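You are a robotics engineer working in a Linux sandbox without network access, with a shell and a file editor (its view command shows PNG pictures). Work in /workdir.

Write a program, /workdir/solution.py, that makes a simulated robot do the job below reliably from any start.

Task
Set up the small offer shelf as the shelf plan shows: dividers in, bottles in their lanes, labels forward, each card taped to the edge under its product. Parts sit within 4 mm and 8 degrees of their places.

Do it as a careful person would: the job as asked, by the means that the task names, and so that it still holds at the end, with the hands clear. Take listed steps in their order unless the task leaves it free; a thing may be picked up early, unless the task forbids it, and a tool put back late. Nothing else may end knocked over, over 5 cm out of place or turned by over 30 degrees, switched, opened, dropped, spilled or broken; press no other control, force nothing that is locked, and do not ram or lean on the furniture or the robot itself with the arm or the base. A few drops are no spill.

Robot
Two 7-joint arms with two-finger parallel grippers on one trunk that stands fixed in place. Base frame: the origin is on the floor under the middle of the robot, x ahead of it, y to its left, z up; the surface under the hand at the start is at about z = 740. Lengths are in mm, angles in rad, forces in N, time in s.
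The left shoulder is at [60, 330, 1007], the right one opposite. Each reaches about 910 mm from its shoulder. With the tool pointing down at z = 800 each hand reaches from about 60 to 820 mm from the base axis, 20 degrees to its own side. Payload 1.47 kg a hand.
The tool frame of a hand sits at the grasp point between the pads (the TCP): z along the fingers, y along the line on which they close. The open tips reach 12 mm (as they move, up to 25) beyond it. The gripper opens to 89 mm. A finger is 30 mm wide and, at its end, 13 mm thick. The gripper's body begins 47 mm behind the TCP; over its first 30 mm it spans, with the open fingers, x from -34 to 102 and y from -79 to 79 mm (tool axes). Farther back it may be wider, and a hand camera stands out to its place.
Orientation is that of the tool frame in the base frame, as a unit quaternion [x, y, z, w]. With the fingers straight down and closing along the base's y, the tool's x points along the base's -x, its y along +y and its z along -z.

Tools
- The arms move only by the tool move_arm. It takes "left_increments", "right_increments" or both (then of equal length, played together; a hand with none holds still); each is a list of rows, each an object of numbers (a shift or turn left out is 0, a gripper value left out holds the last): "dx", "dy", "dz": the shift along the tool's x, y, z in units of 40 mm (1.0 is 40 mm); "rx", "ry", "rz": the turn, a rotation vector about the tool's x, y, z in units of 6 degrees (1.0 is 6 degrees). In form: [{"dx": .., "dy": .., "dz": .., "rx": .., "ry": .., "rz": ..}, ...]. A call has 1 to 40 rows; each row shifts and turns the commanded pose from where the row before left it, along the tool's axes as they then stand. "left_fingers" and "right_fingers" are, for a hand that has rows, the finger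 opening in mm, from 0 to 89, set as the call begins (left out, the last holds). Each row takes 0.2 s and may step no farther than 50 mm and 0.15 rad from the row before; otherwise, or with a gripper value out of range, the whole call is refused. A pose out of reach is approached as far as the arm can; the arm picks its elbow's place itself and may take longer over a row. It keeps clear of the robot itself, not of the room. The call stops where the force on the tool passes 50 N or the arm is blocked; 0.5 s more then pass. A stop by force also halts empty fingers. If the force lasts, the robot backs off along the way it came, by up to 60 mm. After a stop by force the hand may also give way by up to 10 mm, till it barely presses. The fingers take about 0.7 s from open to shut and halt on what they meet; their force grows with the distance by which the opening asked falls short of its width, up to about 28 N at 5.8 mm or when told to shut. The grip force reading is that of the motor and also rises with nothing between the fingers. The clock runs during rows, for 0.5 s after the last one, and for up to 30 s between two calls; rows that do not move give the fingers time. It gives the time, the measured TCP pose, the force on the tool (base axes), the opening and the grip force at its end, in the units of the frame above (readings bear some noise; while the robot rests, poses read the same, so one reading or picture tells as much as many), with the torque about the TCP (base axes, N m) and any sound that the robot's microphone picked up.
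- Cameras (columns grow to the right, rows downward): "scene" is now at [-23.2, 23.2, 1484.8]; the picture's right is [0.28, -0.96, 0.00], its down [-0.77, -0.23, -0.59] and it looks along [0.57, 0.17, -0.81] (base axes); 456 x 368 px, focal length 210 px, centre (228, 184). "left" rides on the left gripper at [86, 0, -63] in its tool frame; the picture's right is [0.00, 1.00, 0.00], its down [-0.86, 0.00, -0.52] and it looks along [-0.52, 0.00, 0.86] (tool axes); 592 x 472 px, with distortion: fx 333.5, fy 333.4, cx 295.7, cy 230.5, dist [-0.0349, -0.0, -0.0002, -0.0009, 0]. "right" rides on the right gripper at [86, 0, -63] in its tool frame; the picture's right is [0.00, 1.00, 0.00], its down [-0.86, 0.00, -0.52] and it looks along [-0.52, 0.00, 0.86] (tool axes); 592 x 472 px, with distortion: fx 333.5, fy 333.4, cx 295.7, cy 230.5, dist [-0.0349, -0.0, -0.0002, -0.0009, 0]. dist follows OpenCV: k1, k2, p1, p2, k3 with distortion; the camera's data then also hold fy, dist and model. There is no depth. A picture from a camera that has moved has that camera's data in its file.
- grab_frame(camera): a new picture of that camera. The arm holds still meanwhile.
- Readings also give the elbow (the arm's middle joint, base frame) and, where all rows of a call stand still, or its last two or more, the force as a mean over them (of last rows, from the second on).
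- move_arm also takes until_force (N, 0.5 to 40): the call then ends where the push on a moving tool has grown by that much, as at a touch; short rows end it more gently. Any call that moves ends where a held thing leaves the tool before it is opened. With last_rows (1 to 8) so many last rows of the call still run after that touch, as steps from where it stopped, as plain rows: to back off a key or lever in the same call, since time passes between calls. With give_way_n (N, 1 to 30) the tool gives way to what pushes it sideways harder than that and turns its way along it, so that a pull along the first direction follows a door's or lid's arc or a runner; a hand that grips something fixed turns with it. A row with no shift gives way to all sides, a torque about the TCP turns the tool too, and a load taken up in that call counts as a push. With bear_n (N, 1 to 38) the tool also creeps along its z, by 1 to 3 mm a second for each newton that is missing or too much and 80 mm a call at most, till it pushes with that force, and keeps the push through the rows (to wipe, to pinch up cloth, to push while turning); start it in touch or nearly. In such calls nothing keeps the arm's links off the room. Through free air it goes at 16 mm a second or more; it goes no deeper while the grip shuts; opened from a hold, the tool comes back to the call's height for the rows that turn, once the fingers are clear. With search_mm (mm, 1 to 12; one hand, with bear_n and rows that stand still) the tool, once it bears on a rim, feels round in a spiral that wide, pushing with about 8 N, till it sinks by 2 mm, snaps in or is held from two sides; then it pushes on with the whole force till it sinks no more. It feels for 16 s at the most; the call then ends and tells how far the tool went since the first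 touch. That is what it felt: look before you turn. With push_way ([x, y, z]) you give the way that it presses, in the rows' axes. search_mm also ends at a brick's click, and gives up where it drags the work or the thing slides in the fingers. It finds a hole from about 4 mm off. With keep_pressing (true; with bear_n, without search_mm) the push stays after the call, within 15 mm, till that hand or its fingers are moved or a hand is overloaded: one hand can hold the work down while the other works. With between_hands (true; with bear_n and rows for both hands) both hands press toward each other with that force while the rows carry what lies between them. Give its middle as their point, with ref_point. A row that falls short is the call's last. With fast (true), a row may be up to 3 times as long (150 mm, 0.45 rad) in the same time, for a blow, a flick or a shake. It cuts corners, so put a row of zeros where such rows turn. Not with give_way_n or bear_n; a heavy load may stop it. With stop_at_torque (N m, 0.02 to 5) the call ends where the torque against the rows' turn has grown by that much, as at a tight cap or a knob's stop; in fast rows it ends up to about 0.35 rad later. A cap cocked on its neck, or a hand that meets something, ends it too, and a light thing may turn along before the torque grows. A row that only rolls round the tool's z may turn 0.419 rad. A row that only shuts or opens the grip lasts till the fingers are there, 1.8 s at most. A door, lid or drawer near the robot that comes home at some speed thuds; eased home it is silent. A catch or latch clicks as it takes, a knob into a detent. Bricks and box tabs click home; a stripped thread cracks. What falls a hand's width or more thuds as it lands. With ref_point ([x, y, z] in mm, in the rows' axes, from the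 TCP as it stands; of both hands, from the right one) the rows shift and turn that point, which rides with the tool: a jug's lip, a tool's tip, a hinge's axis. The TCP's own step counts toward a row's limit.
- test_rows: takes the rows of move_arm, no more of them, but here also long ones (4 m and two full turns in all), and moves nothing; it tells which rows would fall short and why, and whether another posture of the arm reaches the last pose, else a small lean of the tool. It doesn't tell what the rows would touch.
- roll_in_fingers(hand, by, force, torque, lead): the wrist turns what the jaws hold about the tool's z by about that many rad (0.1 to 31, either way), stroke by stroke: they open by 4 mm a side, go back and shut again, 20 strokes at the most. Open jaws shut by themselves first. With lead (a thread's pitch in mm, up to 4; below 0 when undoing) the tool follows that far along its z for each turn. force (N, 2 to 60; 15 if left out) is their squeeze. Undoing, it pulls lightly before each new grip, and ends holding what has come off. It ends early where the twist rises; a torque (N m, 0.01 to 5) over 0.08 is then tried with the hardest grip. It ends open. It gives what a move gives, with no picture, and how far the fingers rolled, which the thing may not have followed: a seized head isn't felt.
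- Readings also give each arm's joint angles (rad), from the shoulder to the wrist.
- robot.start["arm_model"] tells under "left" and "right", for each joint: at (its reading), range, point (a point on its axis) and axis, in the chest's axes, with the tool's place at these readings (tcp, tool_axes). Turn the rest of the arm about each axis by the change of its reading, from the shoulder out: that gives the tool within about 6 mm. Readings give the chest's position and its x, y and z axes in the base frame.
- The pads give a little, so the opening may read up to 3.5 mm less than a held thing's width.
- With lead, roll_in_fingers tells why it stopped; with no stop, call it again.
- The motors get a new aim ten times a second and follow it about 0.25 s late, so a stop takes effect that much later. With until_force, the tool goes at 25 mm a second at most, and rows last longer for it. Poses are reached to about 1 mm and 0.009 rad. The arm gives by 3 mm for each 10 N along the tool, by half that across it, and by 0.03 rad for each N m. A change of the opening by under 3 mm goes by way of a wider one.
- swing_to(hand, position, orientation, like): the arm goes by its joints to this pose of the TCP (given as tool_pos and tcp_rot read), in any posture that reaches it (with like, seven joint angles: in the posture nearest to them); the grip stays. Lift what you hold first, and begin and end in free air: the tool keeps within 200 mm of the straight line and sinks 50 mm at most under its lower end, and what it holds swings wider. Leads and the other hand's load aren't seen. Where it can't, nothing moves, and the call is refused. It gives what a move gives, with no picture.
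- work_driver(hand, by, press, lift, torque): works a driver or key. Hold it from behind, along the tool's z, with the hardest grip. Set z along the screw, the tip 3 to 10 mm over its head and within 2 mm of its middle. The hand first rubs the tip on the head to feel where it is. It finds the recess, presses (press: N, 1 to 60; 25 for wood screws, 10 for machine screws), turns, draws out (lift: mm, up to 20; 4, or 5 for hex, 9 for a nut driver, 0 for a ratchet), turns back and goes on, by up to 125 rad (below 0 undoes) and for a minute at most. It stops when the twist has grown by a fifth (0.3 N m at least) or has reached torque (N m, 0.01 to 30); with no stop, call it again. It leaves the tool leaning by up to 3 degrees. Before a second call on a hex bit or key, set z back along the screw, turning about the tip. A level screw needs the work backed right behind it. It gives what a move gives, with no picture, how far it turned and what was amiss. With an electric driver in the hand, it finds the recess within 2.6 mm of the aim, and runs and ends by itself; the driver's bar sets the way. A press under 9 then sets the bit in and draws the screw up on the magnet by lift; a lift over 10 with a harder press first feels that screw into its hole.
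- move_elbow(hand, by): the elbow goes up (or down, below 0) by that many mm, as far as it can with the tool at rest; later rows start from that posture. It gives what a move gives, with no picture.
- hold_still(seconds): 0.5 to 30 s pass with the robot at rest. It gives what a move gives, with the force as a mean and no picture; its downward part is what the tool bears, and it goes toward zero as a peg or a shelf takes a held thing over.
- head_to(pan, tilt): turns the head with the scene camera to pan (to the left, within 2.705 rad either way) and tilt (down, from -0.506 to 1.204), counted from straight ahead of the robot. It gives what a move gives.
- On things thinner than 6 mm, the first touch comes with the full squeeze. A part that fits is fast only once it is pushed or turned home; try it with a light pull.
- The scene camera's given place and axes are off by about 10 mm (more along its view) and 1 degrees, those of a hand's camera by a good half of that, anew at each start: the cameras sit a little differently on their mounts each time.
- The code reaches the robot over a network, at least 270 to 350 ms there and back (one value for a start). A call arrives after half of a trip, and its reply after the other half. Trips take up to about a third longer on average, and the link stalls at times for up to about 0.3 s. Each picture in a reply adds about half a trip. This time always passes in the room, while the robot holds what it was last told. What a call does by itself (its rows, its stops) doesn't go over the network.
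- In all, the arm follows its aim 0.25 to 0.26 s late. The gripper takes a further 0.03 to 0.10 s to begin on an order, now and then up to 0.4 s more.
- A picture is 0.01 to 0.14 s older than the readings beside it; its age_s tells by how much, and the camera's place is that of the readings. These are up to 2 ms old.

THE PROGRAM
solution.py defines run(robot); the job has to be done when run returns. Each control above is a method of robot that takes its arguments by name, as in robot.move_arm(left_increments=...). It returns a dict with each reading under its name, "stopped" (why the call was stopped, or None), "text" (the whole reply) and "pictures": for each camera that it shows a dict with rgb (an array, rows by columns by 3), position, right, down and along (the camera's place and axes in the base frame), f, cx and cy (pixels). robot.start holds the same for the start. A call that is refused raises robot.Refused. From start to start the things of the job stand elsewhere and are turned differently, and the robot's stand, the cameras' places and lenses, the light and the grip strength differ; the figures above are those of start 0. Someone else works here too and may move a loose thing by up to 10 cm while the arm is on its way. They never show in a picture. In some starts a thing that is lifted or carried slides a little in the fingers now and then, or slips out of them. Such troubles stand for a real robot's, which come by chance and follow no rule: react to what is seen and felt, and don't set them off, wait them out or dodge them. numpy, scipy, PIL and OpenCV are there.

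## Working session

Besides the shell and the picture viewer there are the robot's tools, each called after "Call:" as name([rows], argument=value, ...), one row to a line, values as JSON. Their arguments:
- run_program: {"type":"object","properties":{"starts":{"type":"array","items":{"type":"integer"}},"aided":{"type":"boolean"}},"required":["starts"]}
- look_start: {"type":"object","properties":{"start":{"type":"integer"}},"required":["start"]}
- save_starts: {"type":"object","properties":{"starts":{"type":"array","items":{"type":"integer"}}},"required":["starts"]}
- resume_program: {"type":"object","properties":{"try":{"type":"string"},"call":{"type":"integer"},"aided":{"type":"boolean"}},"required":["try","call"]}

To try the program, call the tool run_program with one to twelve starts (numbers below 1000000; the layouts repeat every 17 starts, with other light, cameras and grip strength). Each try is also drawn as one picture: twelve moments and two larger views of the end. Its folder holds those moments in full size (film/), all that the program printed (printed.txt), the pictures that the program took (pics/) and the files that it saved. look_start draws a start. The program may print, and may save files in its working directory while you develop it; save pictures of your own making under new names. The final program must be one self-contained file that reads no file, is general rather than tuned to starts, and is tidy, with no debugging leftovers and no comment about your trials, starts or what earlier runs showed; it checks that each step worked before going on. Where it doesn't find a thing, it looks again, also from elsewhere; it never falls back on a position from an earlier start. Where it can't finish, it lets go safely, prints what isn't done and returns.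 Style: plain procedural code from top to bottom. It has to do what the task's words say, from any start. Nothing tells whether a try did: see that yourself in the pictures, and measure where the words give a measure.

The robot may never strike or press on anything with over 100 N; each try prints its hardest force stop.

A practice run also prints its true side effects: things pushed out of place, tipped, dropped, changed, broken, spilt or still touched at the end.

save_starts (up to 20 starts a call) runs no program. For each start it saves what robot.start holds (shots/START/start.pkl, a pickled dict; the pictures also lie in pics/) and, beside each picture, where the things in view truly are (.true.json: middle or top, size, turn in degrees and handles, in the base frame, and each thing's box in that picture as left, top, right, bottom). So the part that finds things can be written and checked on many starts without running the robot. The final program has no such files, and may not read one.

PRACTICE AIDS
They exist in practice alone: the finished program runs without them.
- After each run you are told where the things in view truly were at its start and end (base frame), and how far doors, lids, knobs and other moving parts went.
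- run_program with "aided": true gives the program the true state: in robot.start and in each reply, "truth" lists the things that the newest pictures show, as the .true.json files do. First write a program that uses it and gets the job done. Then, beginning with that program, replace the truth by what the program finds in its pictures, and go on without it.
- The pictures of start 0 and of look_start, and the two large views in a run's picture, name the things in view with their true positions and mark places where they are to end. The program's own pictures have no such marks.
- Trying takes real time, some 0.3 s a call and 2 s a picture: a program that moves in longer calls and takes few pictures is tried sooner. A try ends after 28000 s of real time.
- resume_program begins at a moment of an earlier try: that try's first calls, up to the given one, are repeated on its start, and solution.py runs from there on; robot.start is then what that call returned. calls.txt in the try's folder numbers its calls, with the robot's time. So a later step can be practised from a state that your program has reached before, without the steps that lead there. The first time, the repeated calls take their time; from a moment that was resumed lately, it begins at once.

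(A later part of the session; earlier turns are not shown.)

```bash
cd /workdir && ls && cat build.sh && wc -l src/*.py && ls dev runs | head -100
```

```text
__pycache__
build.sh
dev
pics
runs
shots
solution.py
src
start0
t_truth.py
#!/bin/bash
# build.sh extra-files... : joins src/*.py and the given files into solution.py
cd /workdir && cat src/[a-z]_*.py "$@" > solution.py && python3 -m py_compile solution.py && wc -l solution.py
   90 src/a_base.py
  100 src/b_arm.py
  288 src/c_motion.py
  121 src/d_camera.py
  123 src/e_shelf.py
  146 src/f_colour.py
  144 src/g_fit.py
  285 src/g_hunt.py
  187 src/h_plan.py
  249 src/i_handle.py
  166 src/j_job.py
 1899 total
dev:
aided_run.py
base0.py
cal0.npy
cam0.py
ed.py
fake.py
fit_label.py
fit_shape.py
fit_shape2.py
kin0.py
lib.py
mont.py
mot0.py
only_survey.py
plan_all.sh
survey_run.py
t1.py
t2.py
t3.py
t_cal.py
t_card.py
t_confirm.py
t_fall.py
t_hand.py
t_lean.py
t_moved.py
t_plan.py
t_survey.py
tail_log.py
x1.py
x_base.py
x_glue.py
x_glue2.py
x_hand.py

runs:
002_start1
003_start0
004_start0
005_start0
006_start0
007_start0
008_start0
009_start0
010_start0
011_start0
012_start0
013_start0
013_start13
013_start2
014_start0
014_start1
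014_start4
015_start0
015_start1
015_start4
016_start10
016_start11
016_start13
016_start14
016_start16
016_start2
016_start3
016_start5
016_start6
016_start7
016_start8
016_start9
017_start0
017_start6
018_start0
018_start6
019_start0
019_start1
020_start17
020_start18
021_start10
021_start11
021_start12
021_start13
021_start2
021_start3
021_start4
021_start5
021_start6
021_start7
021_start8
021_start9
022_start0
```

```bash
cd /workdir && cat src/a_base.py src/b_arm.py src/c_motion.py
```

```text
"""Sets up the offer shelf: dividers into the slots, bottles into the lanes, cards onto the edge.

Lengths are in mm. A pose is a 4 x 4 matrix in the base frame. The shelf's frame lies in the middle
of the deck's front edge, with x to the back, y to the left and z up. A thing's frame has the same
axes once the thing is in its place; it lies in a bottle's foot and in a plate's top edge.
"""
import functools
import itertools
from types import SimpleNamespace

import cv2
import numpy as np
from scipy.ndimage import gaussian_filter1d
from scipy.optimize import least_squares
from scipy.spatial.transform import Rotation

HANDS = ("left", "right")
SIDE = {"left": 1, "right": -1}
OTHER = {"left": "right", "right": "left"}
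PRODUCTS = ("floor wash", "surface cleaner", "bath cleaner", "toilet gel")

TABLE_Z = 740.0
DECK_HEIGHT = 104.4
DECK_DEPTH, DECK_HALF, EDGE_DROP = 148.9, 238.0, 35.0
PITCH, SLOT_X = 108.0, 78.0

world = SimpleNamespace()


# ---------------------------------------------------------------- geometry

def unit(vector):
    return np.asarray(vector, float) / np.linalg.norm(vector)


def wrap(angle):
    return (angle + np.pi) % (2 * np.pi) - np.pi


def shift(x, y, z):
    pose = np.eye(4)
    pose[:3, 3] = x, y, z
    return pose


def turn(x, y, z):
    pose = np.eye(4)
    pose[:3, :3] = cv2.Rodrigues(np.array([x, y, z], float))[0]
    return pose


def upright(x, y, z, yaw):
    return shift(x, y, z) @ turn(0, 0, yaw)


def inverse(pose):
    return np.linalg.inv(pose)


def apply(pose, points):
    return np.asarray(points, float) @ pose[:3, :3].T + pose[:3, 3]


def rotation_vector(pose):
    return Rotation.from_matrix(pose[:3, :3]).as_rotvec()


def yaw_of(pose):
    return np.arctan2(pose[1, 0] - pose[0, 1], pose[0, 0] + pose[1, 1])


def tilt_of(pose):
    return np.arccos(np.clip(pose[2, 2], -1, 1))


def distance(first, second):
    return np.linalg.norm(first[:3, 3] - second[:3, 3])


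def angle_between(first, second):
    return np.linalg.norm(rotation_vector(inverse(first) @ second))


def grid(*axes):
    return np.stack(np.meshgrid(*axes, indexing="ij"), -1).reshape(-1, len(axes)).astype(float)


DOWN = turn(np.pi, 0, 0)


# ---------------------------------------------------------------- the arms' reach

def load_arms(start):
    chest = np.eye(4)
    chest[:3, :3], chest[:3, 3] = np.transpose(start["chest axes"]), start["chest position"]
    world.arm = {}
    for hand in HANDS:
        model = start["arm_model"][hand]
        axes = np.array([unit(chest[:3, :3] @ axis) for axis in model["axis"]])
        tool = turn(*Rotation.from_matrix(chest[:3, :3] @ np.transpose(model["tool_axes"])).as_rotvec())
        tool[:3, 3] = apply(chest, model["tcp"])
        points = apply(chest, model["point"])
        cross = np.array([np.cross(np.eye(3), axis) for axis in axes])
        world.arm[hand] = SimpleNamespace(
            zero=np.array(model["at"]), limits=np.transpose(model["range"]), points=points, axes=axes,
            cross=cross, cross2=cross @ cross, tool=tool, shoulder=points[0])


def forward(hand, joints):
    """The tool's pose, and a point on each joint's axis with that axis."""
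    arm = world.arm[hand]
    angles = (joints - arm.zero)[:, None, None]
    turns = np.eye(3) + np.sin(angles) * arm.cross + (1 - np.cos(angles)) * arm.cross2
    links = np.tile(np.eye(4), (7, 1, 1))
    links[:, :3, :3], links[:, :3, 3] = turns, arm.points - (turns @ arm.points[..., None])[..., 0]
    for i in range(1, 7):
        links[i] = links[i - 1] @ links[i]
    points = (links[:, :3, :3] @ arm.points[..., None])[..., 0] + links[:, :3, 3]
    return links[6] @ arm.tool, points, (links[:, :3, :3] @ arm.axes[..., None])[..., 0]


def solve_joints(hand, pose, joints, spare=0.06):
    """The joints nearest to the given ones that reach the pose, or None."""
    low, high = world.arm[hand].limits
    for _ in range(25):
        tool, points, axes = forward(hand, joints)
        miss = np.concatenate([pose[:3, 3] - tool[:3, 3], 200 * cv2.Rodrigues(pose[:3, :3] @ tool[:3, :3].T)[0][:, 0]])
        if miss @ miss < 0.25:
            return joints if np.all((joints > low + spare) & (joints < high - spare)) else None
        jacobian = np.vstack([np.cross(axes, tool[:3, 3] - points).T, 200 * axes.T])
        step = jacobian.T @ np.linalg.solve(jacobian @ jacobian.T + 25 * np.eye(6), miss)
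        joints = joints + step * min(1, 0.35 / np.abs(step).max())
    return None


def bearing(hand, point):
    way = point - world.arm[hand].shoulder
    return np.arctan2(way[1], way[0])


def lean_and_roll(hand, pose):
    """The tool's lean from straight down, and its roll from the camera facing away from the shoulder."""
    axis = np.array([pose[1, 2], -pose[0, 2], 0])
    size = np.linalg.norm(axis)
    lean = axis / max(size, 1e-9) * np.arctan2(size, -pose[2, 2])
    side = turn(*-lean)[:3, :3] @ pose[:3, 0]
    return lean, wrap(np.arctan2(side[1], side[0]) - bearing(hand, pose[:3, 3] - 200 * pose[:3, 2]))


def stretch(hand, pose):
    """How far the wrist is from the shoulder; the straight arm spans 649 mm."""
    way = pose[:3, 3] - 247 * pose[:3, 2] - world.arm[hand].shoulder
    along = way @ pose[:3, 2]
    return np.hypot(along, np.sqrt(max(way @ way - along ** 2, 0)) - 76)


def easy_joints(hand, pose):
    """The joints that reach the pose with the elbow up, well within their ranges, or None."""
    roll = lean_and_roll(hand, pose)[1]
    if not 190 < stretch(hand, pose) < 644 or abs(roll) > 2.75:
        return None
    guess = [-SIDE[hand] * bearing(hand, pose[:3, 3] - 200 * pose[:3, 2]), 0.2, 0, 1.6, 0, 1.3, SIDE[hand] * roll]
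    joints = solve_joints(hand, pose, np.array(guess), spare=0.25)
    return joints if joints is not None and 0.3 < joints[5] < 2.7 and abs(joints[4]) < 1.7 else None


def between(hand, start, goal, step=40.0):
    """Poses along the straight line, rolling the way round that the last joint allows."""
    (lean0, roll0), (lean1, roll1) = lean_and_roll(hand, start), lean_and_roll(hand, goal)
    yaw0 = roll0 + bearing(hand, start[:3, 3] - 200 * start[:3, 2])
    yaw1 = roll1 + bearing(hand, goal[:3, 3] - 200 * goal[:3, 2])
    if abs(wrap(yaw1 - yaw0)) < 0.3:
        yaw1 = yaw0 + wrap(yaw1 - yaw0)
    count = int(max(distance(start, goal) / step, (np.linalg.norm(lean1 - lean0) + abs(yaw1 - yaw0)) / 0.13)) + 1
    return [shift(*(start[:3, 3] * (1 - t) + goal[:3, 3] * t)) @ turn(*(lean0 * (1 - t) + lean1 * t))
            @ turn(0, 0, yaw0 * (1 - t) + yaw1 * t) @ DOWN for t in np.arange(1, count + 1) / count]


def follow(hand, poses, joints):
    """The joints that the arm goes through along the poses, or None where it cannot follow."""
    track = []
    for pose in poses:
        after = solve_joints(hand, pose, joints) if stretch(hand, pose) < 647 else None
        if after is None or np.abs(after - joints).max() > 0.45:
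            return None
        joints = after
        track.append(joints)
    return track


# ---------------------------------------------------------------- room to move in

def box(pose, low, high):
    low, high = np.array(low, float), np.array(high, float)
    return pose @ shift(*(low + high) / 2), np.abs(high - low) / 2


def boxes_of(thing, pose):
    if thing.kind == "bottle":
        return [box(pose, (-18.5, -27, 0), (18.5, 27, 122)), box(pose, (-13.5, -13.5, 122), (13.5, 13.5, 153))]
    if thing.kind == "divider":
        return [box(pose, (-2.5, -55.5, -55), (2.5, 55.5, 0))]
    return [box(pose, (-0.5, -45, -64), (0.5, 45, 0))]


def shelf_boxes():
    return [box(world.shelf, low, high) for low, high in (
        ((0, -DECK_HALF, -DECK_HEIGHT), (DECK_DEPTH, DECK_HALF, 0)), ((145, -DECK_HALF, 38), (150, DECK_HALF, 59)),
        ((122, -242, 0), (151, -222, 63)), ((122, 222, 0), (151, 242, 63)))]


def as_room(boxes):
    return np.array([inverse(pose) for pose, _ in boxes]), np.array([half for _, half in boxes])


def loose_boxes(without=None):
    """The plan and the things whose places are known, apart from those in the hands."""
    found = [] if world.plan is None else [box(world.plan, (-3, -213, -34), (60, 213, 270))]
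    for thing in world.things:
        if thing.pose is not None and all(thing is not left_out for left_out in (without, *world.load.values())):
            found += boxes_of(thing, thing.pose)
    return found


def scenery(without=None):
    """The table, the robot's neck, the shelf, the wall behind it and all that is known to stand about."""
    base = np.eye(4)
    found = [box(base, (-500, -1200, 0), (1500, 1200, TABLE_Z)), box(base, (-90, -60, 0), (30, 60, 1600))]
    if world.shelf is not None:
        found += shelf_boxes() + [box(world.shelf, (500, -900, -99), (600, 900, 900))]
    return found + world.stands + loose_boxes(without)


def obstacles(without=None):
    """Everything that an arm must not touch, with the space that it has not yet seen into."""
    return as_room(scenery(without) + world.unseen)


def hand_boxes(hand):
    tool, half = pose_of(hand), world.reading[hand + "_width"] / 2
    return [box(tool, (-16, side * half, -30), (16, side * (half + 14), 26)) for side in (-1, 1)] + [
        box(tool, low, high) for low, high in (
            ((-18, -half - 34, -50), (18, half + 34, -20)), ((-38, -54, -290), (38, 54, -44)),
            ((-10, -88, -88), (10, 88, -42)), ((-58, -19, -130), (112, 19, -62)))]


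def hand_balls(opening):
    """The gripper with its camera as balls: x, y, z and radius in the tool's frame."""
    finger, knuckle = opening / 2 + 6.5, opening / 2 + 19
    return np.vstack([
        grid((-9, 9), (-finger, finger), (18, 6, -7, -20), (7,)), grid((0,), (-knuckle, knuckle), (-36, -55), (15,)),
        grid((-12, 12), range(-40, 41, 20), (-57,), (12,)), grid((0,), (-20, 20), (-80, -105), (32,)),
        grid((0,), (-14, 14), (-145,), (38,)), grid((0,), (0,), (-195, -240), (48,)),
        [(-37, 0, -93, 23), (-37, 0, -110, 22), (94, 0, -81, 23), (58, 0, -110, 20)]])


def thing_balls(thing, pose=np.eye(4)):
    """Points all over a thing, as balls of no size."""
    points = [apply(middle, grid((-1, 1), (-1, 0, 1), (-1, -0.3, 0.3, 1)) * half) for middle, half in boxes_of(thing, pose)]
    return np.pad(np.vstack(points), ((0, 0), (0, 1)))


def carried(balls, poses):
    poses = np.asarray(poses)
    centres = balls[:, :3] @ poses[:, :3, :3].transpose(0, 2, 1) + poses[:, None, :3, 3]
    return np.concatenate([centres, np.broadcast_to(balls[:, 3:], centres.shape[:2] + (1,))], -1)


def link_balls(hand, joints):
    points = forward(hand, joints)[1]
    centres = np.vstack([np.linspace(points[1], points[3], 5)[1:], np.linspace(points[3], points[4], 7)[1:]])
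    return np.pad(centres, ((0, 0), (0, 1)), constant_values=58)


def other_arm(hand):
    other = OTHER[hand]
    stand = [np.append(world.arm[other].shoulder - (0, 0, down), 70) for down in (0, 100, 200)]
    return np.vstack([stand, link_balls(other, joints_of(other)), carried(balls_of(other), [pose_of(other)])[0]])


def balls_of(hand):
    balls = hand_balls(max(world.reading[hand + "_width"], world.opening[hand]))
    return balls if world.load[hand] is None else np.vstack([balls, thing_balls(world.load[hand], inverse(world.grasp[hand].pose))])


def gaps(balls, room, arm=None):
    """How far each ball is from the nearest obstacle; the other arm counts as 30 mm thicker than it is."""
    x, y, z, radius = flat = balls.reshape(-1, 4).T.astype(np.float32)
    frames, halves = (part.astype(np.float32) for part in room)
    beyond = [np.abs(frames[:, i, :3] @ flat[:3] + frames[:, i, 3:]) - halves[:, i, None] for i in range(3)]
    gap = np.sqrt(sum(np.maximum(each, 0) ** 2 for each in beyond).min(0))
    if arm is not None:
        ax, ay, az, thick = arm.T.astype(np.float32)[..., None]
        gap = np.minimum(gap, (np.sqrt((x - ax) ** 2 + (y - ay) ** 2 + (z - az) ** 2) - thick - 30).min(0))
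    return (gap - radius).reshape(balls.shape[:-1])


def depths(eye, ways, room):
    """How far along each way from the eye, in its own lengths, the first obstacle lies."""
    start = (room[0][:, :3, :3] @ eye + room[0][:, :3, 3]).astype(np.float32)
    enter, leave = -np.inf, np.inf
    for i in range(3):
        way = room[0][:, i, :3].astype(np.float32) @ ways.T.astype(np.float32) + 1e-9
        near, far = ((side * room[1][:, i] - start[:, i]).astype(np.float32)[:, None] / way for side in (-1, 1))
        enter, leave = np.maximum(enter, np.minimum(near, far)), np.minimum(leave, np.maximum(near, far))
    return np.where((enter < leave) & (leave > 0), enter, 1e4).min(0)


def in_sight(eye, points, room):
    return depths(eye, points - eye, room) > 0.985


def within_reach(hand, pose, pivot, leans=range(0, 46, 5), limit=630):
    """The pose, leaned about the pivot (a point of the tool) until the arm reaches it; or None."""
    point = apply(pose, pivot)
    way = bearing(hand, point)
    for lean in np.radians(leans):
        leaned = shift(*point) @ turn(lean * np.sin(way), -lean * np.cos(way), 0) @ shift(*-point) @ pose
        if stretch(hand, leaned) < limit:
            return leaned
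    return None


def detours(hand, start, goal, pivot):
    """Lists of poses to go by, the shortest first."""
    rng = np.random.default_rng(0)
    ends = [apply(pose, pivot) for pose in (start, goal)]
    middle = between(hand, start, goal)
    middle = middle[(len(middle) - 1) // 2]
    ways = [(0, [])]
    for i in range(400):
        level = np.interp(rng.random(), (0, 1), (max(ends[0][2], ends[1][2]), 1230))
        stray = rng.normal(size=(3, 2)) * np.array([[40], [130], [40]]) * (rng.random((3, 1)) < (i > 20) * 0.5)
        vias = [shift(*offset, level - apply(pose, pivot)[2]) @ pose for pose, offset in zip((start, middle, goal), stray)]
        vias = [via for via, kept in zip(vias, rng.random(3) < 0.8) if kept]
        points = np.array([ends[0]] + [apply(via, pivot) for via in vias] + [ends[1]])
        ways.append((np.linalg.norm(np.diff(points, axis=0), axis=1).sum() + 15 * len(vias), vias))
    for _, vias in sorted(ways, key=lambda way: way[0]):
        vias = [within_reach(hand, via, pivot) for via in vias]
        if all(via is not None for via in vias):
            yield vias


def route(hand, start, goal, joints, balls, room, step):
    """Poses from start to goal that the arm can follow with 25 mm to spare, or nearly as much as the ends leave."""
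    arm = other_arm(hand)
    ends = carried(balls, [start, goal])
    at_ends = gaps(ends, room, arm).min(1)
    at_ends = np.minimum(0.75 * at_ends, at_ends - 1)
    for_links = np.minimum(15, gaps(link_balls(hand, joints), room, arm) - 10)

    def free(poses):
        swept = carried(balls, poses)
        gone = np.linalg.norm(swept[:, None, :, :2] - ends[..., :2], axis=3)
        return np.all(gaps(swept, room, arm) >= np.minimum(25, (at_ends[:, None] + 0.1 * gone).min(1)))

    for vias in detours(hand, start, goal, np.array([0, 0, balls[:, 2].max()])):
        legs = list(itertools.pairwise([start, *vias, goal]))
        poses = [pose for leg in legs for pose in between(hand, *leg, step)]
        if min(np.hypot(*(pose[:2, 3] - world.arm[hand].shoulder[:2])) for pose in poses) < 150 or not free(poses[::3]):
            continue
        track = follow(hand, poses, joints) if free([pose for leg in legs for pose in between(hand, *leg, 10)]) else None
        if track and np.all(gaps(np.array([link_balls(hand, q) for q in track]), room, arm) > for_links):
            return poses
    return None


# ---------------------------------------------------------------- moving

def pose_of(hand):
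    pose = shift(*world.reading[hand + "_tool_pos"])
    pose[:3, :3] = Rotation.from_quat(world.reading[hand + "_tcp_rot"]).as_matrix()
    return pose


def joints_of(hand):
    return np.array(world.reading[hand + "_joint angles"], float)


def play(hand, poses, fingers=None, rest=2, **options):
    """Moves the hand through the poses; gives why it was stopped, or None."""
    rows = []
    for pose in poses:
        step = inverse(world.aim[hand]) @ pose
        values = np.concatenate([step[:3, 3] / 40, rotation_vector(step) / np.radians(6)])
        rows.append(dict(zip(("dx", "dy", "dz", "rx", "ry", "rz"), map(float, values))))
        world.aim[hand] = pose
    rows += [{"dx": 0.0}] * rest
    if fingers is not None:
        options[hand + "_fingers"] = world.opening[hand] = float(fingers)
    for first in range(0, len(rows), 40):
        world.reading = world.robot.move_arm(**{hand + "_increments": rows[first:first + 40]}, **options)
        stopped = world.reading["stopped"] or ("out of reach" if "out of reach" in world.reading["text"] else None)
        if stopped:
            world.aim[hand] = pose_of(hand)
            return stopped
    return None


def glide(hand, goal, step=20.0, **options):
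    return play(hand, between(hand, world.aim[hand], goal, step), **options)


def nudge(hand, way, step=20.0, **options):
    return glide(hand, shift(*way) @ world.aim[hand], step, **options)


def set_fingers(hand, opening):
    play(hand, [], opening, rest=2 + int(abs(opening - world.reading[hand + "_width"]) / 22))


def settle(hand, goal, within=0.7):
    """Corrects the aim until the measured pose is the goal."""
    for gain in (1, 0.8, 0.7, 0.6, 0.5, 0.5):
        miss = goal[:3, 3] - pose_of(hand)[:3, 3]
        twist = rotation_vector(goal @ inverse(pose_of(hand)))
        if np.linalg.norm(miss) < within and np.linalg.norm(twist) < 0.008:
            return
        aim = turn(*gain * twist) @ world.aim[hand]
        aim[:3, 3] = world.aim[hand][:3, 3] + gain * miss
        must(glide(hand, aim, 10.0))


def must(stopped):
    if stopped:
        raise RuntimeError(f"a move was stopped: {stopped}")


def straighten_arm(hand):
    """Brings the elbow back up and the joints back toward the middle of their ranges, where they have drifted."""
    pose, joints = pose_of(hand), joints_of(hand)
    easy = easy_joints(hand, pose)
    if easy is None or np.abs(easy - joints).max() < 0.55:
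        return
    swept = carried(balls_of(hand), [forward(hand, q)[0] for q in np.linspace(joints, easy, 12)])
    if world.load[hand] is None and gaps(swept, obstacles(), other_arm(hand)).min() > 55:
        try:
            world.reading = world.robot.swing_to(
                hand=hand, position=pose[:3, 3].tolist(), like=easy.tolist(),
                orientation=Rotation.from_matrix(pose[:3, :3]).as_quat().tolist())
        except world.robot.Refused:
            pass
    if forward(hand, easy)[1][3, 2] - forward(hand, joints_of(hand))[1][3, 2] > 20:
        world.reading = world.robot.move_elbow(hand=hand, by=300)
    world.aim[hand] = pose_of(hand)


def way_to(hand, goal, fingers=None):
    balls = balls_of(hand) if fingers is None else np.vstack([balls_of(hand), hand_balls(fingers)])
    step = 45.0 if world.load[hand] is None else 20.0
    return route(hand, world.aim[hand], goal, joints_of(hand), balls, obstacles(), step)


def travel(hand, goal, fingers=None):
    """Takes the hand to the goal, clear of everything known."""
    poses = way_to(hand, goal, fingers)
    if poses is None:
        straighten_arm(hand)
        poses = way_to(hand, goal, fingers)
    if poses is None:
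        raise RuntimeError(f"the {hand} hand finds no free way")
    must(play(hand, poses, fingers, rest=3))


def park_pose(hand):
    return shift(380, SIDE[hand] * 560, 1130) @ turn(0, 0, SIDE[hand] * 0.6) @ DOWN


def is_parked(hand):
    return distance(world.aim[hand], park_pose(hand)) < 10


def park(hand):
    if not is_parked(hand):
        travel(hand, park_pose(hand))
        straighten_arm(hand)
```

```bash
cd /workdir && ./build.sh dev/tail_log.py && cat dev/tail_log.py && cat src/d_camera.py src/e_shelf.py src/f_colour.py
```

```text
1978 solution.py


# ---- development only
import pickle, time, copy
np.set_printoptions(precision=2, suppress=True, linewidth=170)
LOG = dict(n=0, truth=None, calls=0, focus=None)
def light(t): return SimpleNamespace(**{k: v for k, v in vars(t).items() if k != 'views'}, views=[])
def state():
    d = {k: v for k, v in vars(world).items() if k not in ('robot', 'reading', 'things', 'load', 'dbg', 'arm')}
    d['things'] = [light(t) for t in world.things]
    d['load'] = {h: next((l for l, t in zip(d['things'], world.things) if t is world.load[h]), None) for h in HANDS}
    d['focus'] = next((l for l, t in zip(d['things'], world.things) if t is LOG['focus']), None)
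    return d
def out(*a):
    with open('moves.txt', 'a') as o: print(*a, file=o)
def note(what, *a):
    if what in ('confirm', 'review', 'load'):
        t, f = a[:2]; ref = a[2] if what == 'load' else t.pose; e = inverse(ref) @ f.pose
        out('##', 'v%d' % LOG['n'], what, name_of(t), '%.2f' % f.share, f.agree, f.expected, 'd', e[:3, 3], np.degrees(rotation_vector(e)), 'mid', apply(f.pose, MIDDLE[t.kind]))
        if what == 'load' and (distance(ref, f.pose) > 4 or angle_between(ref, f.pose) > .07 or f.share < .5): print('  v%d load' % LOG['n'], name_of(t), '%.2f' % f.share, e[:3, 3].round(), np.degrees(rotation_vector(e)).round())
    else: out('##', what, *a)
_report = report
def report(trouble):
    print('%.0f s c%d v%d: %s' % (world.reading['clock'], LOG['calls'], LOG['n'], str(trouble)[:110])); out('## TROUBLE', trouble)
    pickle.dump(state(), open('s%03d.pkl' % LOG['calls'], 'wb'))
_move_thing = move_thing
def move_thing(thing, place):
    LOG['focus'] = thing; out('## MOVE', name_of(thing), apply(inverse(world.shelf), thing.pose[:3, 3]), '->', apply(inverse(world.shelf), place.pose[:3, 3]))
    return _move_thing(thing, place)
_locate = locate
def locate(thing, views, anyhow):
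    _locate(thing, views, anyhow); f = world.dbg
    out('## locate', 'v%d' % LOG['n'], name_of(thing), f and ('%.2f %.2f' % (f.share, f.likely)), thing.pose is not None and (middle_of(thing).round(1).tolist(), round(np.degrees(tilt_of(thing.pose)))))
    if anyhow or thing.pose is None: print('  v%d locate' % LOG['n'], name_of(thing), 'no' if thing.pose is None else (middle_of(thing).round().tolist(), round(np.degrees(tilt_of(thing.pose)))))
_lay_out = lay_out
def lay_out():
    _lay_out(); pickle.dump(state(), open('survey.pkl', 'wb'))
    if globals().get('ONLY_SURVEY'): raise KeyError('survey only')
_survey = survey
def survey():
    if not globals().get('RESUME'): return _survey()
    r = pickle.load(open(RESUME, 'rb'))
    for k, v in r.items():
        if k not in ('picture', 'camera', 'truth', 'call', 'tag', 'reading', 'aim', 'opening', 'focus'): setattr(world, k, v)
class Spy:
    def __init__(self, robot):
        self._r = robot; self.start = robot.start; self.Refused = robot.Refused
    def __getattr__(self, name):
        f = getattr(self._r, name)
        def call(**a):
            r = f(**a); LOG['calls'] += 1
            if name == 'grab_frame':
                LOG['n'] += 1; LOG['truth'] = r.get('truth')
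                cam = a['camera']
                pic = dict(r['pictures'][cam]); pic['rgb'] = cv2.imencode('.png', pic['rgb'], [cv2.IMWRITE_PNG_COMPRESSION, 1])[1]
                import sys
                tag = []; fr = sys._getframe(1)
                while fr and len(tag) < 9: tag.append(fr.f_code.co_name); fr = fr.f_back
                pickle.dump(dict(state(), camera=cam, picture=pic, truth=r.get('truth'), call=LOG['calls'], tag=tag,
                                 reading={k: v for k, v in world.reading.items() if k not in ('pictures', 'truth', 'arm_model')}), open('v%03d.pkl' % LOG['n'], 'wb'))
                out(LOG['calls'], 'pic v%d' % LOG['n'], cam, tag[1:4])
            else:
                extra = [l for l in r['text'].split('\n') if not l.startswith(('left_', 'right_', 'clock', 'chest', 'head pan', 'left joints', 'right joints'))]
                for h in [h for h in HANDS if h + '_increments' in a or a.get('hand') == h]:
                    out(LOG['calls'], name, 't=%.1f' % r['clock'], h[0], len(a.get(h + '_increments', [])), np.array(r[h + '_tool_pos']), 'w', r[h + '_width'], 'F', r[h + '_contact_force'],
                        'q', np.array(r[h + '_joint angles']).round(1).tolist(), r['stopped'] or '', extra or '')
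            return r
        return call
_run = run
def run(robot):
    t = time.time(); c = time.process_time()
    try:
        _run(Spy(robot))
    except Exception as e:
        import traceback
        print('CRASH', repr(e)[:150], [(f.name, f.lineno) for f in traceback.extract_tb(e.__traceback__)][2:])
    finally:
        pickle.dump(state(), open('end.pkl', 'wb'))
        print('[dev] real %.0f s, cpu %.0f s, calls %d, pictures %d, clock %.0f' % (time.time() - t, time.process_time() - c, LOG['calls'], LOG['n'], world.reading['clock']))
# ---------------------------------------------------------------- cameras

LENS = shift(86, 0, -63) @ turn(0, -0.5439, 0) @ turn(0, 0, np.pi / 2)


def mounted(view, error):
    """The view with its camera's place corrected by the mount's error (mm, then 1/300 rad)."""
    pose = view.given @ shift(*error[:3]) @ turn(*error[3:] / 300)
    return SimpleNamespace(**{**vars(view), "pose": pose, "eye": pose[:3, 3]})


def project(view, points):
    local = (np.asarray(points, float) - view.eye) @ view.pose[:3, :3]
    x, y = (local[..., i] / np.maximum(local[..., 2], 1e-3) for i in (0, 1))
    k1, k2, p1, p2, k3 = view.distortion
    r2 = np.minimum(x * x + y * y, 3)
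    radial = 1 + r2 * (k1 + r2 * (k2 + r2 * k3))
    return np.stack([x * radial + 2 * p1 * x * y + p2 * (r2 + 2 * x * x),
                     y * radial + 2 * p2 * x * y + p1 * (r2 + 2 * y * y)], -1) * view.focal + view.centre


def sample(image, pixels, smooth=cv2.INTER_LINEAR):
    """The image's values at the pixels; 0 outside it."""
    flat = np.clip(pixels, -9, 9999).astype(np.float32).reshape(-1, 2)
    rows = np.pad(flat, ((0, -len(flat) % 256 or 256), (0, 0))).reshape(-1, 256, 2)
    values = cv2.remap(image, rows, None, smooth).reshape((-1,) + image.shape[2:])
    return values[:len(flat)].reshape(pixels.shape[:-1] + image.shape[2:])


def paint(mask, view, points, value):
    corners = np.clip(project(view, points), -3000, 3000).astype(np.int32)
    cv2.fillConvexPoly(mask, cv2.convexHull(corners), value)


def make_view(camera, picture):
    """A picture with its camera, a mask without the hand's own fingers, and the other hand's boxes."""
    given = shift(*picture["position"])
    given[:3, :3] = Rotation.from_matrix(np.column_stack([picture[k] for k in ("right", "down", "along")])).as_matrix()
    rgb = picture["rgb"].astype(np.float32)
    view = mounted(SimpleNamespace(
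        camera=camera, given=given, rgb=rgb, features={}, focal=np.array([picture["f"], picture.get("fy", picture["f"])]),
        centre=np.array([picture["cx"], picture["cy"]]), distortion=np.array(picture.get("dist", np.zeros(5)), float),
        clear=np.pad(np.ones((rgb.shape[0] - 8, rgb.shape[1] - 8), np.float32), 4), hand=[]), world.mount[camera])
    if camera in HANDS:
        view.hand, opening = hand_boxes(OTHER[camera]), world.reading[camera + "_width"]
        view.clear[-40:] = 0
        tip = 26 - 12.5 * (opening / 89) ** 3
        for side, (inner, outer, short) in itertools.product((-1, 1), ((-1, 12, 0), (3, 22, 28), (6, 46 - opening / 8, 52))):
            finger = grid((-16, 16), side * (opening / 2 + np.array([inner, outer])), (-55, tip - short))
            paint(view.clear, view, apply(pose_of(camera), finger), 0)
    return view


def photograph(camera):
    view = make_view(camera, world.robot.grab_frame(camera=camera)["pictures"][camera])
    return view if world.shelf is None else balance(view)


def screens(view, thing=None):
    """What can hide the thing in the view."""
    return as_room(scenery(thing) + view.hand)


def viewpoints(hand, eyes, target, roll=None):
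    """Free poses of the hand from which its camera looks at the target, at most one for each eye."""
    room, arm, balls = obstacles(), other_arm(hand), balls_of(hand)
    wanted = 0.5 * lean_and_roll(hand, world.aim[hand])[1] if roll is None else roll
    for eye in eyes:
        along = unit(target - eye)
        right = unit(np.cross(along, (0.01, 1, 0.1)))
        camera = shift(*eye)
        camera[:3, :3] = np.column_stack([right, np.cross(along, right), along])
        options = []
        for spin in np.radians(np.arange(0, 360, 15)):
            pose = camera @ turn(0, 0, spin) @ inverse(LENS)
            lean, rolled = lean_and_roll(hand, pose)
            if stretch(hand, pose) < 632 and np.hypot(*(pose[:2, 3] - world.arm[hand].shoulder[:2])) > 220:
                options.append((abs(rolled - wanted) + max(np.linalg.norm(lean) - 0.9, 0) * 3, pose))
        for _, pose in sorted(options, key=lambda option: option[0]):
            joints = easy_joints(hand, pose)
            if joints is not None and gaps(np.vstack([carried(balls, [pose])[0], link_balls(hand, joints)]), room, arm).min() > 30:
                yield pose
                break


def look_from(hand, eyes, target, roll=None):
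    """A view of the target from the first of the eyes that the hand's camera gets to; None if there is none."""
    for pose in itertools.islice(viewpoints(hand, eyes, target, roll), 4):
        poses = way_to(hand, pose)
        if poses is not None:
            must(play(hand, poses, rest=3))
            view = photograph(hand)
            straighten_arm(hand)
            return view
    return None


def look(hand, eye, target, roll=None):
    """A view of the target from the eye, or from as near to it as the hand gets; None if it gets nowhere."""
    return look_from(hand, np.linspace(eye, world.arm[hand].shoulder + (300, 0, 200), 16), target, roll)


def look_at_face(hand, thing, pose, away, shunned=()):
    """A view of a thing's face (a card's front), as square and as little hidden as can be had, from a new side."""
    spots = apply(pose, {"bottle": grid((0,), (-15, 15), (25, 50, 75)), "divider": grid((0,), (-50, 50), (-5, -35)),
                         "card": grid((0,), (-40, 0, 40), (-5, -40))}[thing.kind])
    room, target, options = as_room(scenery(thing) + hand_boxes(OTHER[hand])), spots.mean(0), []
    for azimuth, height in np.radians(grid(range(0, 360, 20), (25, 35, 45, 55, 65, 80))):
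        way = np.array([np.cos(azimuth) * np.cos(height), np.sin(azimuth) * np.cos(height), np.sin(height)])
        facing = -way @ pose[:3, 0] if thing.kind == "card" else abs(way @ pose[:3, 0])
        eye = target + away * way
        if facing > 0.25 and all(np.linalg.norm(eye - view.eye) > 100 for view in shunned):
            shown = in_sight(eye, spots, room).mean()
            options.append((min(facing, 0.65) * shown ** 2 - np.linalg.norm(eye - world.aim[hand][:3, 3]) / 3000, eye))
    return look_from(hand, [eye for _, eye in sorted(options, key=lambda option: -option[0])], target)


def on_shelf(*point):
    return apply(world.shelf, point)


# ---------------------------------------------------------------- fitting outlines to pictures

BRIGHTER, DARKER, ANY, DARK_LINE = range(4)


def stroke(start, end, outward, look, spacing=6.0):
    """An edge as rows of: a point, the way along it, the way out across it, and how it looks from inside out."""
    start, end = np.array(start, float), np.array(end, float)
    points = np.linspace(start, end, max(2, round(np.linalg.norm(end - start) / spacing)))
    return np.hstack([points, np.tile([*unit(end - start), *outward, look], (len(points), 1))])


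def find_edges(view, pose, outline, reach, colour=None):
    """Where the picture shows the outline, with the colour inside it: (the points seen, their pixels, the normals there)."""
    points = apply(pose, outline[:, :3])
    pixels = project(view, points)
    along = project(view, points + outline[:, 3:6] @ pose[:3, :3].T) - pixels
    along /= np.maximum(np.linalg.norm(along, axis=1, keepdims=True), 1e-9)
    normals = along[:, ::-1] * (-1, 1)
    normals *= np.sign(((project(view, points + outline[:, 6:9] @ pose[:3, :3].T) - pixels) * normals).sum(1))[:, None]
    steps = np.arange(-reach - 3, reach + 3.01, 0.25)
    across = pixels[:, None] + steps[:, None] * normals[:, None]
    profile = np.mean([sample(view.rgb, across + k * along[:, None], cv2.INTER_CUBIC) for k in (-2, -1, 0, 1, 2)], 0)
    profile /= np.maximum(profile.mean((1, 2), keepdims=True), 0) + 20
    slope = gaussian_filter1d(profile, 3, axis=1, order=1) * 4
    answers = [slope.mean(2), -slope.mean(2), np.sqrt((slope ** 2).mean(2)),
               gaussian_filter1d(profile.mean(2), 4, axis=1, order=2) * 40]
    answer = np.choose(outline[:, 9:].astype(int), answers)[:, 12:-12]
    steps, rows = steps[12:-12], np.arange(len(outline))
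    peaks = (answer[:, 1:-1] > answer[:, :-2]) & (answer[:, 1:-1] >= answer[:, 2:])
    merit = np.minimum(answer[:, 1:-1], 0.25) * peaks * np.exp(-0.5 * (steps[1:-1] / reach) ** 2)
    if colour is not None:
        shown = sample(feature(view, colour), across) / 255
        inside = np.max([shown[:, 13 - k:-13 - k] for k in (4, 8, 12)], 0)
        merit *= np.clip(0.35 + inside - 0.8 * shown[:, 23:-3], 0.1, 1)
    best = merit.argmax(1) + 1
    before, peak, after = (answer[rows, best + k] for k in (-1, 0, 1))
    offset = steps[best] + 0.125 * (before - after) / np.minimum(before - 2 * peak + after, -1e-9)
    seen = (merit.max(1) > 0.012) & (sample(view.clear, across[:, [8, -9]]).min(1) > 0.99)
    return outline[seen, :3], (pixels + normals * offset[:, None])[seen], normals[seen]


def visible(view, pose, outline, room=None):
    points = apply(pose, outline[:, :3])
    shown = sample(view.clear, project(view, points)) > 0.99
    return outline[shown if room is None else shown & in_sight(view.eye, points, room)]


def misses(view, pose, edges):
    points, pixels, normals = edges
    return ((project(view, apply(pose, points)) - pixels) * normals).sum(1)


# ---------------------------------------------------------------- the shelf

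def shelf_outline(eye):
    """The shelf's edges that show from the eye, in its own frame."""
    parts = [stroke((28, y, 0), (125, y, 0), (0, side, 0), BRIGHTER, 8)
             for side in (-1, 1) for y in PITCH * np.arange(-2, 3) + side * 3.7]
    parts += [stroke((x, -205, z), (x, 205, z), outward, look, 8) for x, z, outward, look, shown in (
        (0, 0, (-1, 0, 0), BRIGHTER, eye[0] > 5), (DECK_DEPTH, 0, (1, 0, 0), BRIGHTER, eye[0] < 140),
        (21.2, 0, (1, 0, 0), DARK_LINE, True), (146.9, 40.9, (0, 0, -1), BRIGHTER, eye[0] < 100)) if shown]
    return np.vstack(parts)


def spot_shelf(view, near, span):
    """The shelf's rough pose within the span round a pose: a blue deck with five dark slots. None if there is none."""
    logs = np.log(view.rgb + 8)
    blue = logs[..., 2] - logs[..., 0]
    grey = logs.mean(2)
    xs, ys = np.arange(-60, 200, 3.0), np.arange(-279, 280, 3.0)
    x, y = np.meshgrid(xs, ys, indexing="ij")
    deck = (x > 0) & (x < DECK_DEPTH) & (np.abs(y) < DECK_HALF)
    around = (x < -30) | (x > DECK_DEPTH) | (np.abs(y) > DECK_HALF + 12)
    slots = deck & (x > 21) & (x < 135) & (np.abs(wrap(y / PITCH * 2 * np.pi)) < 0.2)
    best = (0.25, None)
    for yaw in np.radians(np.arange(-span[1], span[1] + 1, 2)):
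        frame = near @ turn(0, 0, yaw)
        wide = [np.arange(axis[0] - span[0], axis[-1] + span[0] + 1, 3.0) for axis in (xs, ys)]
        pixels = project(view, apply(frame, grid(*wide, (0,)))).reshape(len(wide[0]), len(wide[1]), 2)
        seen = sample(view.clear, pixels) > 0.99
        flat_blue, flat_grey = sample(blue, pixels), sample(grey, pixels)
        blueness = np.clip((flat_blue - np.percentile(flat_blue[seen], 25) - 0.1) * 5, 0, 1)
        lines = np.clip((cv2.blur(flat_grey, (9, 1)) - flat_grey) * 3, 0, 1)
        score = sum(cv2.matchTemplate((image * seen).astype(np.float32), pattern.astype(np.float32), cv2.TM_CCORR)
                    for image, pattern in ((blueness, deck / deck.sum() - around / around.sum()), (lines, slots / slots.sum())))
        row, column = np.unravel_index(score.argmax(), score.shape)
        if score.max() > best[0]:
            best = (score.max(), frame @ shift(3 * row - span[0], 3 * column - span[0], 0))
    return best[1]


def fit_shelf(views, start):
    """Fits the shelf's pose and the errors of both camera mounts: (share of its edges seen, pose, errors)."""
    def placed(values):
        errors = dict(zip(HANDS, (values[4:10], values[10:])))
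        return start @ upright(*values[:3], values[3] / 300), [mounted(view, errors[view.camera]) for view in views]

    def residuals(values):
        shelf, moved = placed(values)
        return np.concatenate([misses(view, shelf, edges) for view, edges in zip(moved, found)] + [values / slack])

    values, slack = np.zeros(16), np.array([15, 15, 3] + [15] * 13)
    for reach in (14, 10, 7, 5, 3, 2, 2):
        shelf, moved = placed(values)
        shown = [visible(view, shelf, shelf_outline(apply(inverse(shelf), view.eye))) for view in moved]
        found = [find_edges(view, shelf, outline, reach) for view, outline in zip(moved, shown)]
        values = least_squares(residuals, values, loss="cauchy", f_scale=max(0.4, reach / 4), max_nfev=12).x
    return np.sum(np.abs(residuals(values)) < 0.8) / (sum(map(len, shown)) + 50), placed(values)[0], values[4:]


def calibrate(views):
    """Sets the shelf's pose and the errors of the camera mounts from the views. False if they do not agree on them."""
    fits = [fit_shelf(views, world.shelf @ shift(x, 0, 0)) for x in (0, -12, -24, 12)]
    world.dbg = [round(f[0], 2) for f in fits]
    share, shelf, errors = max(fits, key=lambda each: each[0])
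    if share < 0.58:
        return False
    world.shelf = shelf
    world.mount.update(left=errors[:6], right=errors[6:])
    return True


# ---------------------------------------------------------------- colours, and searching by them

TABLE_COLOUR = np.array([180, 175, 155], np.float32)

# Hue in degrees, saturation and brightness as ranges, in a picture balanced to the table's colour.
COLOURS = {
    "floor wash": ((20, 35), (0.60, 1), (50, 400)), "floor wash cap": ((5, 28), (0.17, 0.58), (35, 150)),
    "surface cleaner": ((102, 152), (0.12, 0.42), (80, 400)), "surface cleaner cap": ((140, 176), (0.2, 0.65), (30, 135)),
    "bath cleaner": ((-48, -12), (0.27, 1), (30, 400)), "bath cleaner cap": ((24, 41), (0.19, 0.42), (185, 400)),
    "toilet gel": ((174, 200), (0.45, 1), (30, 400)), "toilet gel cap": ((35, 47), (0.55, 1), (140, 400)),
    "floor wash card": ((20, 38), (0.22, 1), (70, 400)), "surface cleaner card": ((88, 136), (0.12, 0.4), (40, 400)),
    "bath cleaner card": ((-40, 10), (0.08, 1), (30, 400)), "toilet gel card": ((154, 200), (0.1, 1), (25, 400)),
    "header": ((85, 140), (0.2, 0.7), (20, 110)), "yellow": ((50, 66), (0.5, 1), (70, 400)),
}


def balance(view):
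    """Scales the view's colours so that the table has its usual one."""
    points = on_shelf(0, 0, 0) + grid(range(-160, 440, 12), range(-640, 380, 12), (-DECK_HEIGHT,))
    pixels = project(view, points)
    colours = sample(view.rgb, pixels[(sample(view.clear, pixels) > 0.99) & in_sight(view.eye, points, screens(view))])
    known = world.cast.get(view.camera)
    if known is not None:
        colours = colours[np.abs(np.log((colours + 1) / (colours[:, 1:2] + 1) / known)).max(1) < 0.07]
    if len(colours) > 60:
        table = np.percentile(colours, 65, axis=0)
        world.cast.setdefault(view.camera, table / table[1])
    else:
        table = world.cast.get(view.camera, TABLE_COLOUR / 175) * np.percentile(view.rgb[..., 1], 70)
    view.rgb = (view.rgb * TABLE_COLOUR / table).astype(np.float32)
    return view


def within(values, bounds, soft):
    return np.clip(np.minimum(values - bounds[0], bounds[1] + soft * (bounds[1] == 1) - values) / soft + 0.5, 0, 1)


def feature(view, name):
    """A picture, 0 to 255, of how well each pixel answers to the name."""
    if name not in view.features:
        rgb = cv2.GaussianBlur(view.rgb, (0, 0), 0.7) + 1
        hue, saturation, value = cv2.split(cv2.cvtColor(rgb, cv2.COLOR_RGB2HSV))
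        if name in ("white line", "white patch"):
            blue, reach = rgb[..., 2], 17 if name == "white line" else 111
            around = cv2.morphologyEx(cv2.medianBlur(blue, 5), cv2.MORPH_OPEN, np.ones((reach, reach), np.uint8))
            image = np.clip((0.92 - around / blue) / 0.12, 0, 1) * np.clip((blue - 130) / 50, 0, 1)
            image *= np.clip((0.15 - saturation) / 0.06, 0, 1)
        elif name == "ink":
            image = np.clip((175 - rgb[..., 2]) / 80, 0, 1)
        else:
            hues, saturations, values = COLOURS[name]
            image = (within((hue + 90) % 360 - 90, hues, (hues[1] - hues[0]) / 3) * within(saturation, saturations, 0.08)
                     * within(value, values, 25))
        view.features[name] = (255 * image).astype(np.uint8)
    return view.features[name]


def unexplained(view, room, known):
    """The view with the depth to which each pixel sees freely: none where it shows one of the known boxes."""
    pixels = grid(*(np.arange(1.5, size, 4) for size in view.clear.shape))[:, ::-1]
    rays = cv2.undistortPoints((pixels - view.centre)[:, None] / view.focal, np.eye(3), view.distortion)[:, 0]
    rays = np.pad(rays, ((0, 0), (0, 1)), constant_values=1) @ view.pose[:3, :3].T
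    depth = depths(view.eye, rays, room)
    if known:
        depth[depths(view.eye, rays, as_room(known)) < depth + 1] = 0
    depth = depth.reshape(len(view.clear) // 4, -1).repeat(4, 0).repeat(4, 1)
    return SimpleNamespace(**{**vars(view), "depth": (depth + 8) * (view.clear > 0.99)})


def likeness(views, pattern, poses):
    """How well each pose fits the pattern: rows of a feature, its weight, its points and the side it shows on, or 0."""
    score = np.zeros(len(poses))
    for name, weight, points, side in pattern:
        spots = np.asarray(points, float) @ poses[:, :3, :3].transpose(0, 2, 1) + poses[:, None, :3, 3]
        total, count = np.zeros((2, *spots.shape[:2]), np.float32)
        for view in views:
            pixels, away = project(view, spots), (spots - view.eye) @ view.pose[:3, 2]
            seen = (sample(view.depth, pixels, cv2.INTER_NEAREST) > away) & (away > 20)
            if side:
                way = view.eye - poses[:, :3, 3]
                seen &= (side * (way * poses[:, :3, 0]).sum(1) > 0.2 * np.linalg.norm(way, axis=1))[:, None]
            total += seen * sample(feature(view, name), pixels) / 255
            count += seen
        score += weight * (total / np.maximum(count, 1 if side else min(len(views), 2))).mean(1)
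    return score


def strayed(pose, steps):
    """The pose shifted and turned in its own frame by each row of steps."""
    moves = np.tile(np.eye(4), (len(steps), 1, 1))
    moves[:, :3, 3], moves[:, :3, :3] = steps[:, :3], Rotation.from_rotvec(steps[:, 3:]).as_matrix()
    return pose @ moves


def best_poses(views, pattern, poses, spread, count):
    """The likeliest few of the poses that differ from each other, each improved by trying others round it."""
    rng, found = np.random.default_rng(0), []
    scores = np.concatenate([likeness(views, pattern, part) for part in np.array_split(poses, len(poses) // 4000 + 1)])
    middle = np.mean([np.mean(points, 0) for _, _, points, _ in pattern], 0)
    for _ in range(count):
        pose = poses[scores.argmax()]
        apart = np.linalg.norm((poses - pose)[:, :3] @ np.append(middle, 1), axis=1)
        scores[(apart < 22) & (np.abs(poses[:, :3, 0] @ pose[:3, 0]) > 0.7)] = -9
        for scale in (1, 0.7, 0.5, 0.3):
            steps = np.vstack([np.zeros(6), rng.normal(size=(120, 6)) * spread * scale])
            trials = strayed(pose @ shift(*middle), steps) @ shift(*-middle)
            likely = likeness(views, pattern, trials)
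            pose = trials[likely.argmax()]
        found.append((likely.max(), pose))
    return sorted(found, key=lambda each: -each[0])


def placed_at(spots, attitudes):
    poses = np.tile(attitudes, (len(spots), 1, 1, 1))
    poses[:, :, :3, 3] += spots[:, None]
    return poses.reshape(-1, 4, 4)


# ---------------------------------------------------------------- the plan

PLAN_LEAN, PLAN_PITCH = 0.436, 88.0


def read_plan(views):
    """Finds the plan behind the shelf and reads its products from left to right. False if it cannot be read."""
    def drawn(ys, heights):
        return apply(turn(0, PLAN_LEAN, 0), grid((0,), np.ravel(ys), heights))

    lanes = PLAN_PITCH * (1.5 - np.arange(4))
    pattern = [("ink", 0.5, drawn(np.add.outer(lanes, (-26, -10, 14)), (156, 168)), 0),
               ("ink", -0.5, drawn(np.add.outer(PLAN_PITCH * np.arange(-2, 3), (-16, 4)), (156, 168)), 0),
               ("ink", 0.5, np.vstack([drawn((-187, 187), (8, 30)), drawn(lanes, (84,))]), 0),
               ("ink", -0.5, drawn((-201, -172, -60, 60, 172, 201), (8, 30)), 0)]
    views = [unexplained(view, as_room(shelf_boxes()), []) for view in views]
    poses = world.shelf @ placed_at(grid(range(200, 380, 8), range(-200, 201, 8), (0,)),
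                                    [turn(0, 0, yaw) for yaw in np.radians(range(-24, 25, 4))])
    score, pose = best_poses(views, pattern, poses, np.array([5, 5, 0, 0, 0, 0.04]), 6)[0]
    shown = np.array([[likeness(views, [(product, 1, drawn(y + np.arange(-24, 15, 4), range(154, 173, 4)), 0)], pose[None])[0]
                       for product in PRODUCTS] for y in lanes])
    *_, rival, order = sorted(itertools.permutations(range(4)), key=lambda each: shown[range(4), each].sum())
    if score < 0.3 or shown[range(4), order].sum() < shown[range(4), rival].sum() + 0.35:
        return False
    world.plan, world.lanes = pose @ turn(0, PLAN_LEAN, 0), [PRODUCTS[i] for i in order]
    return True
```

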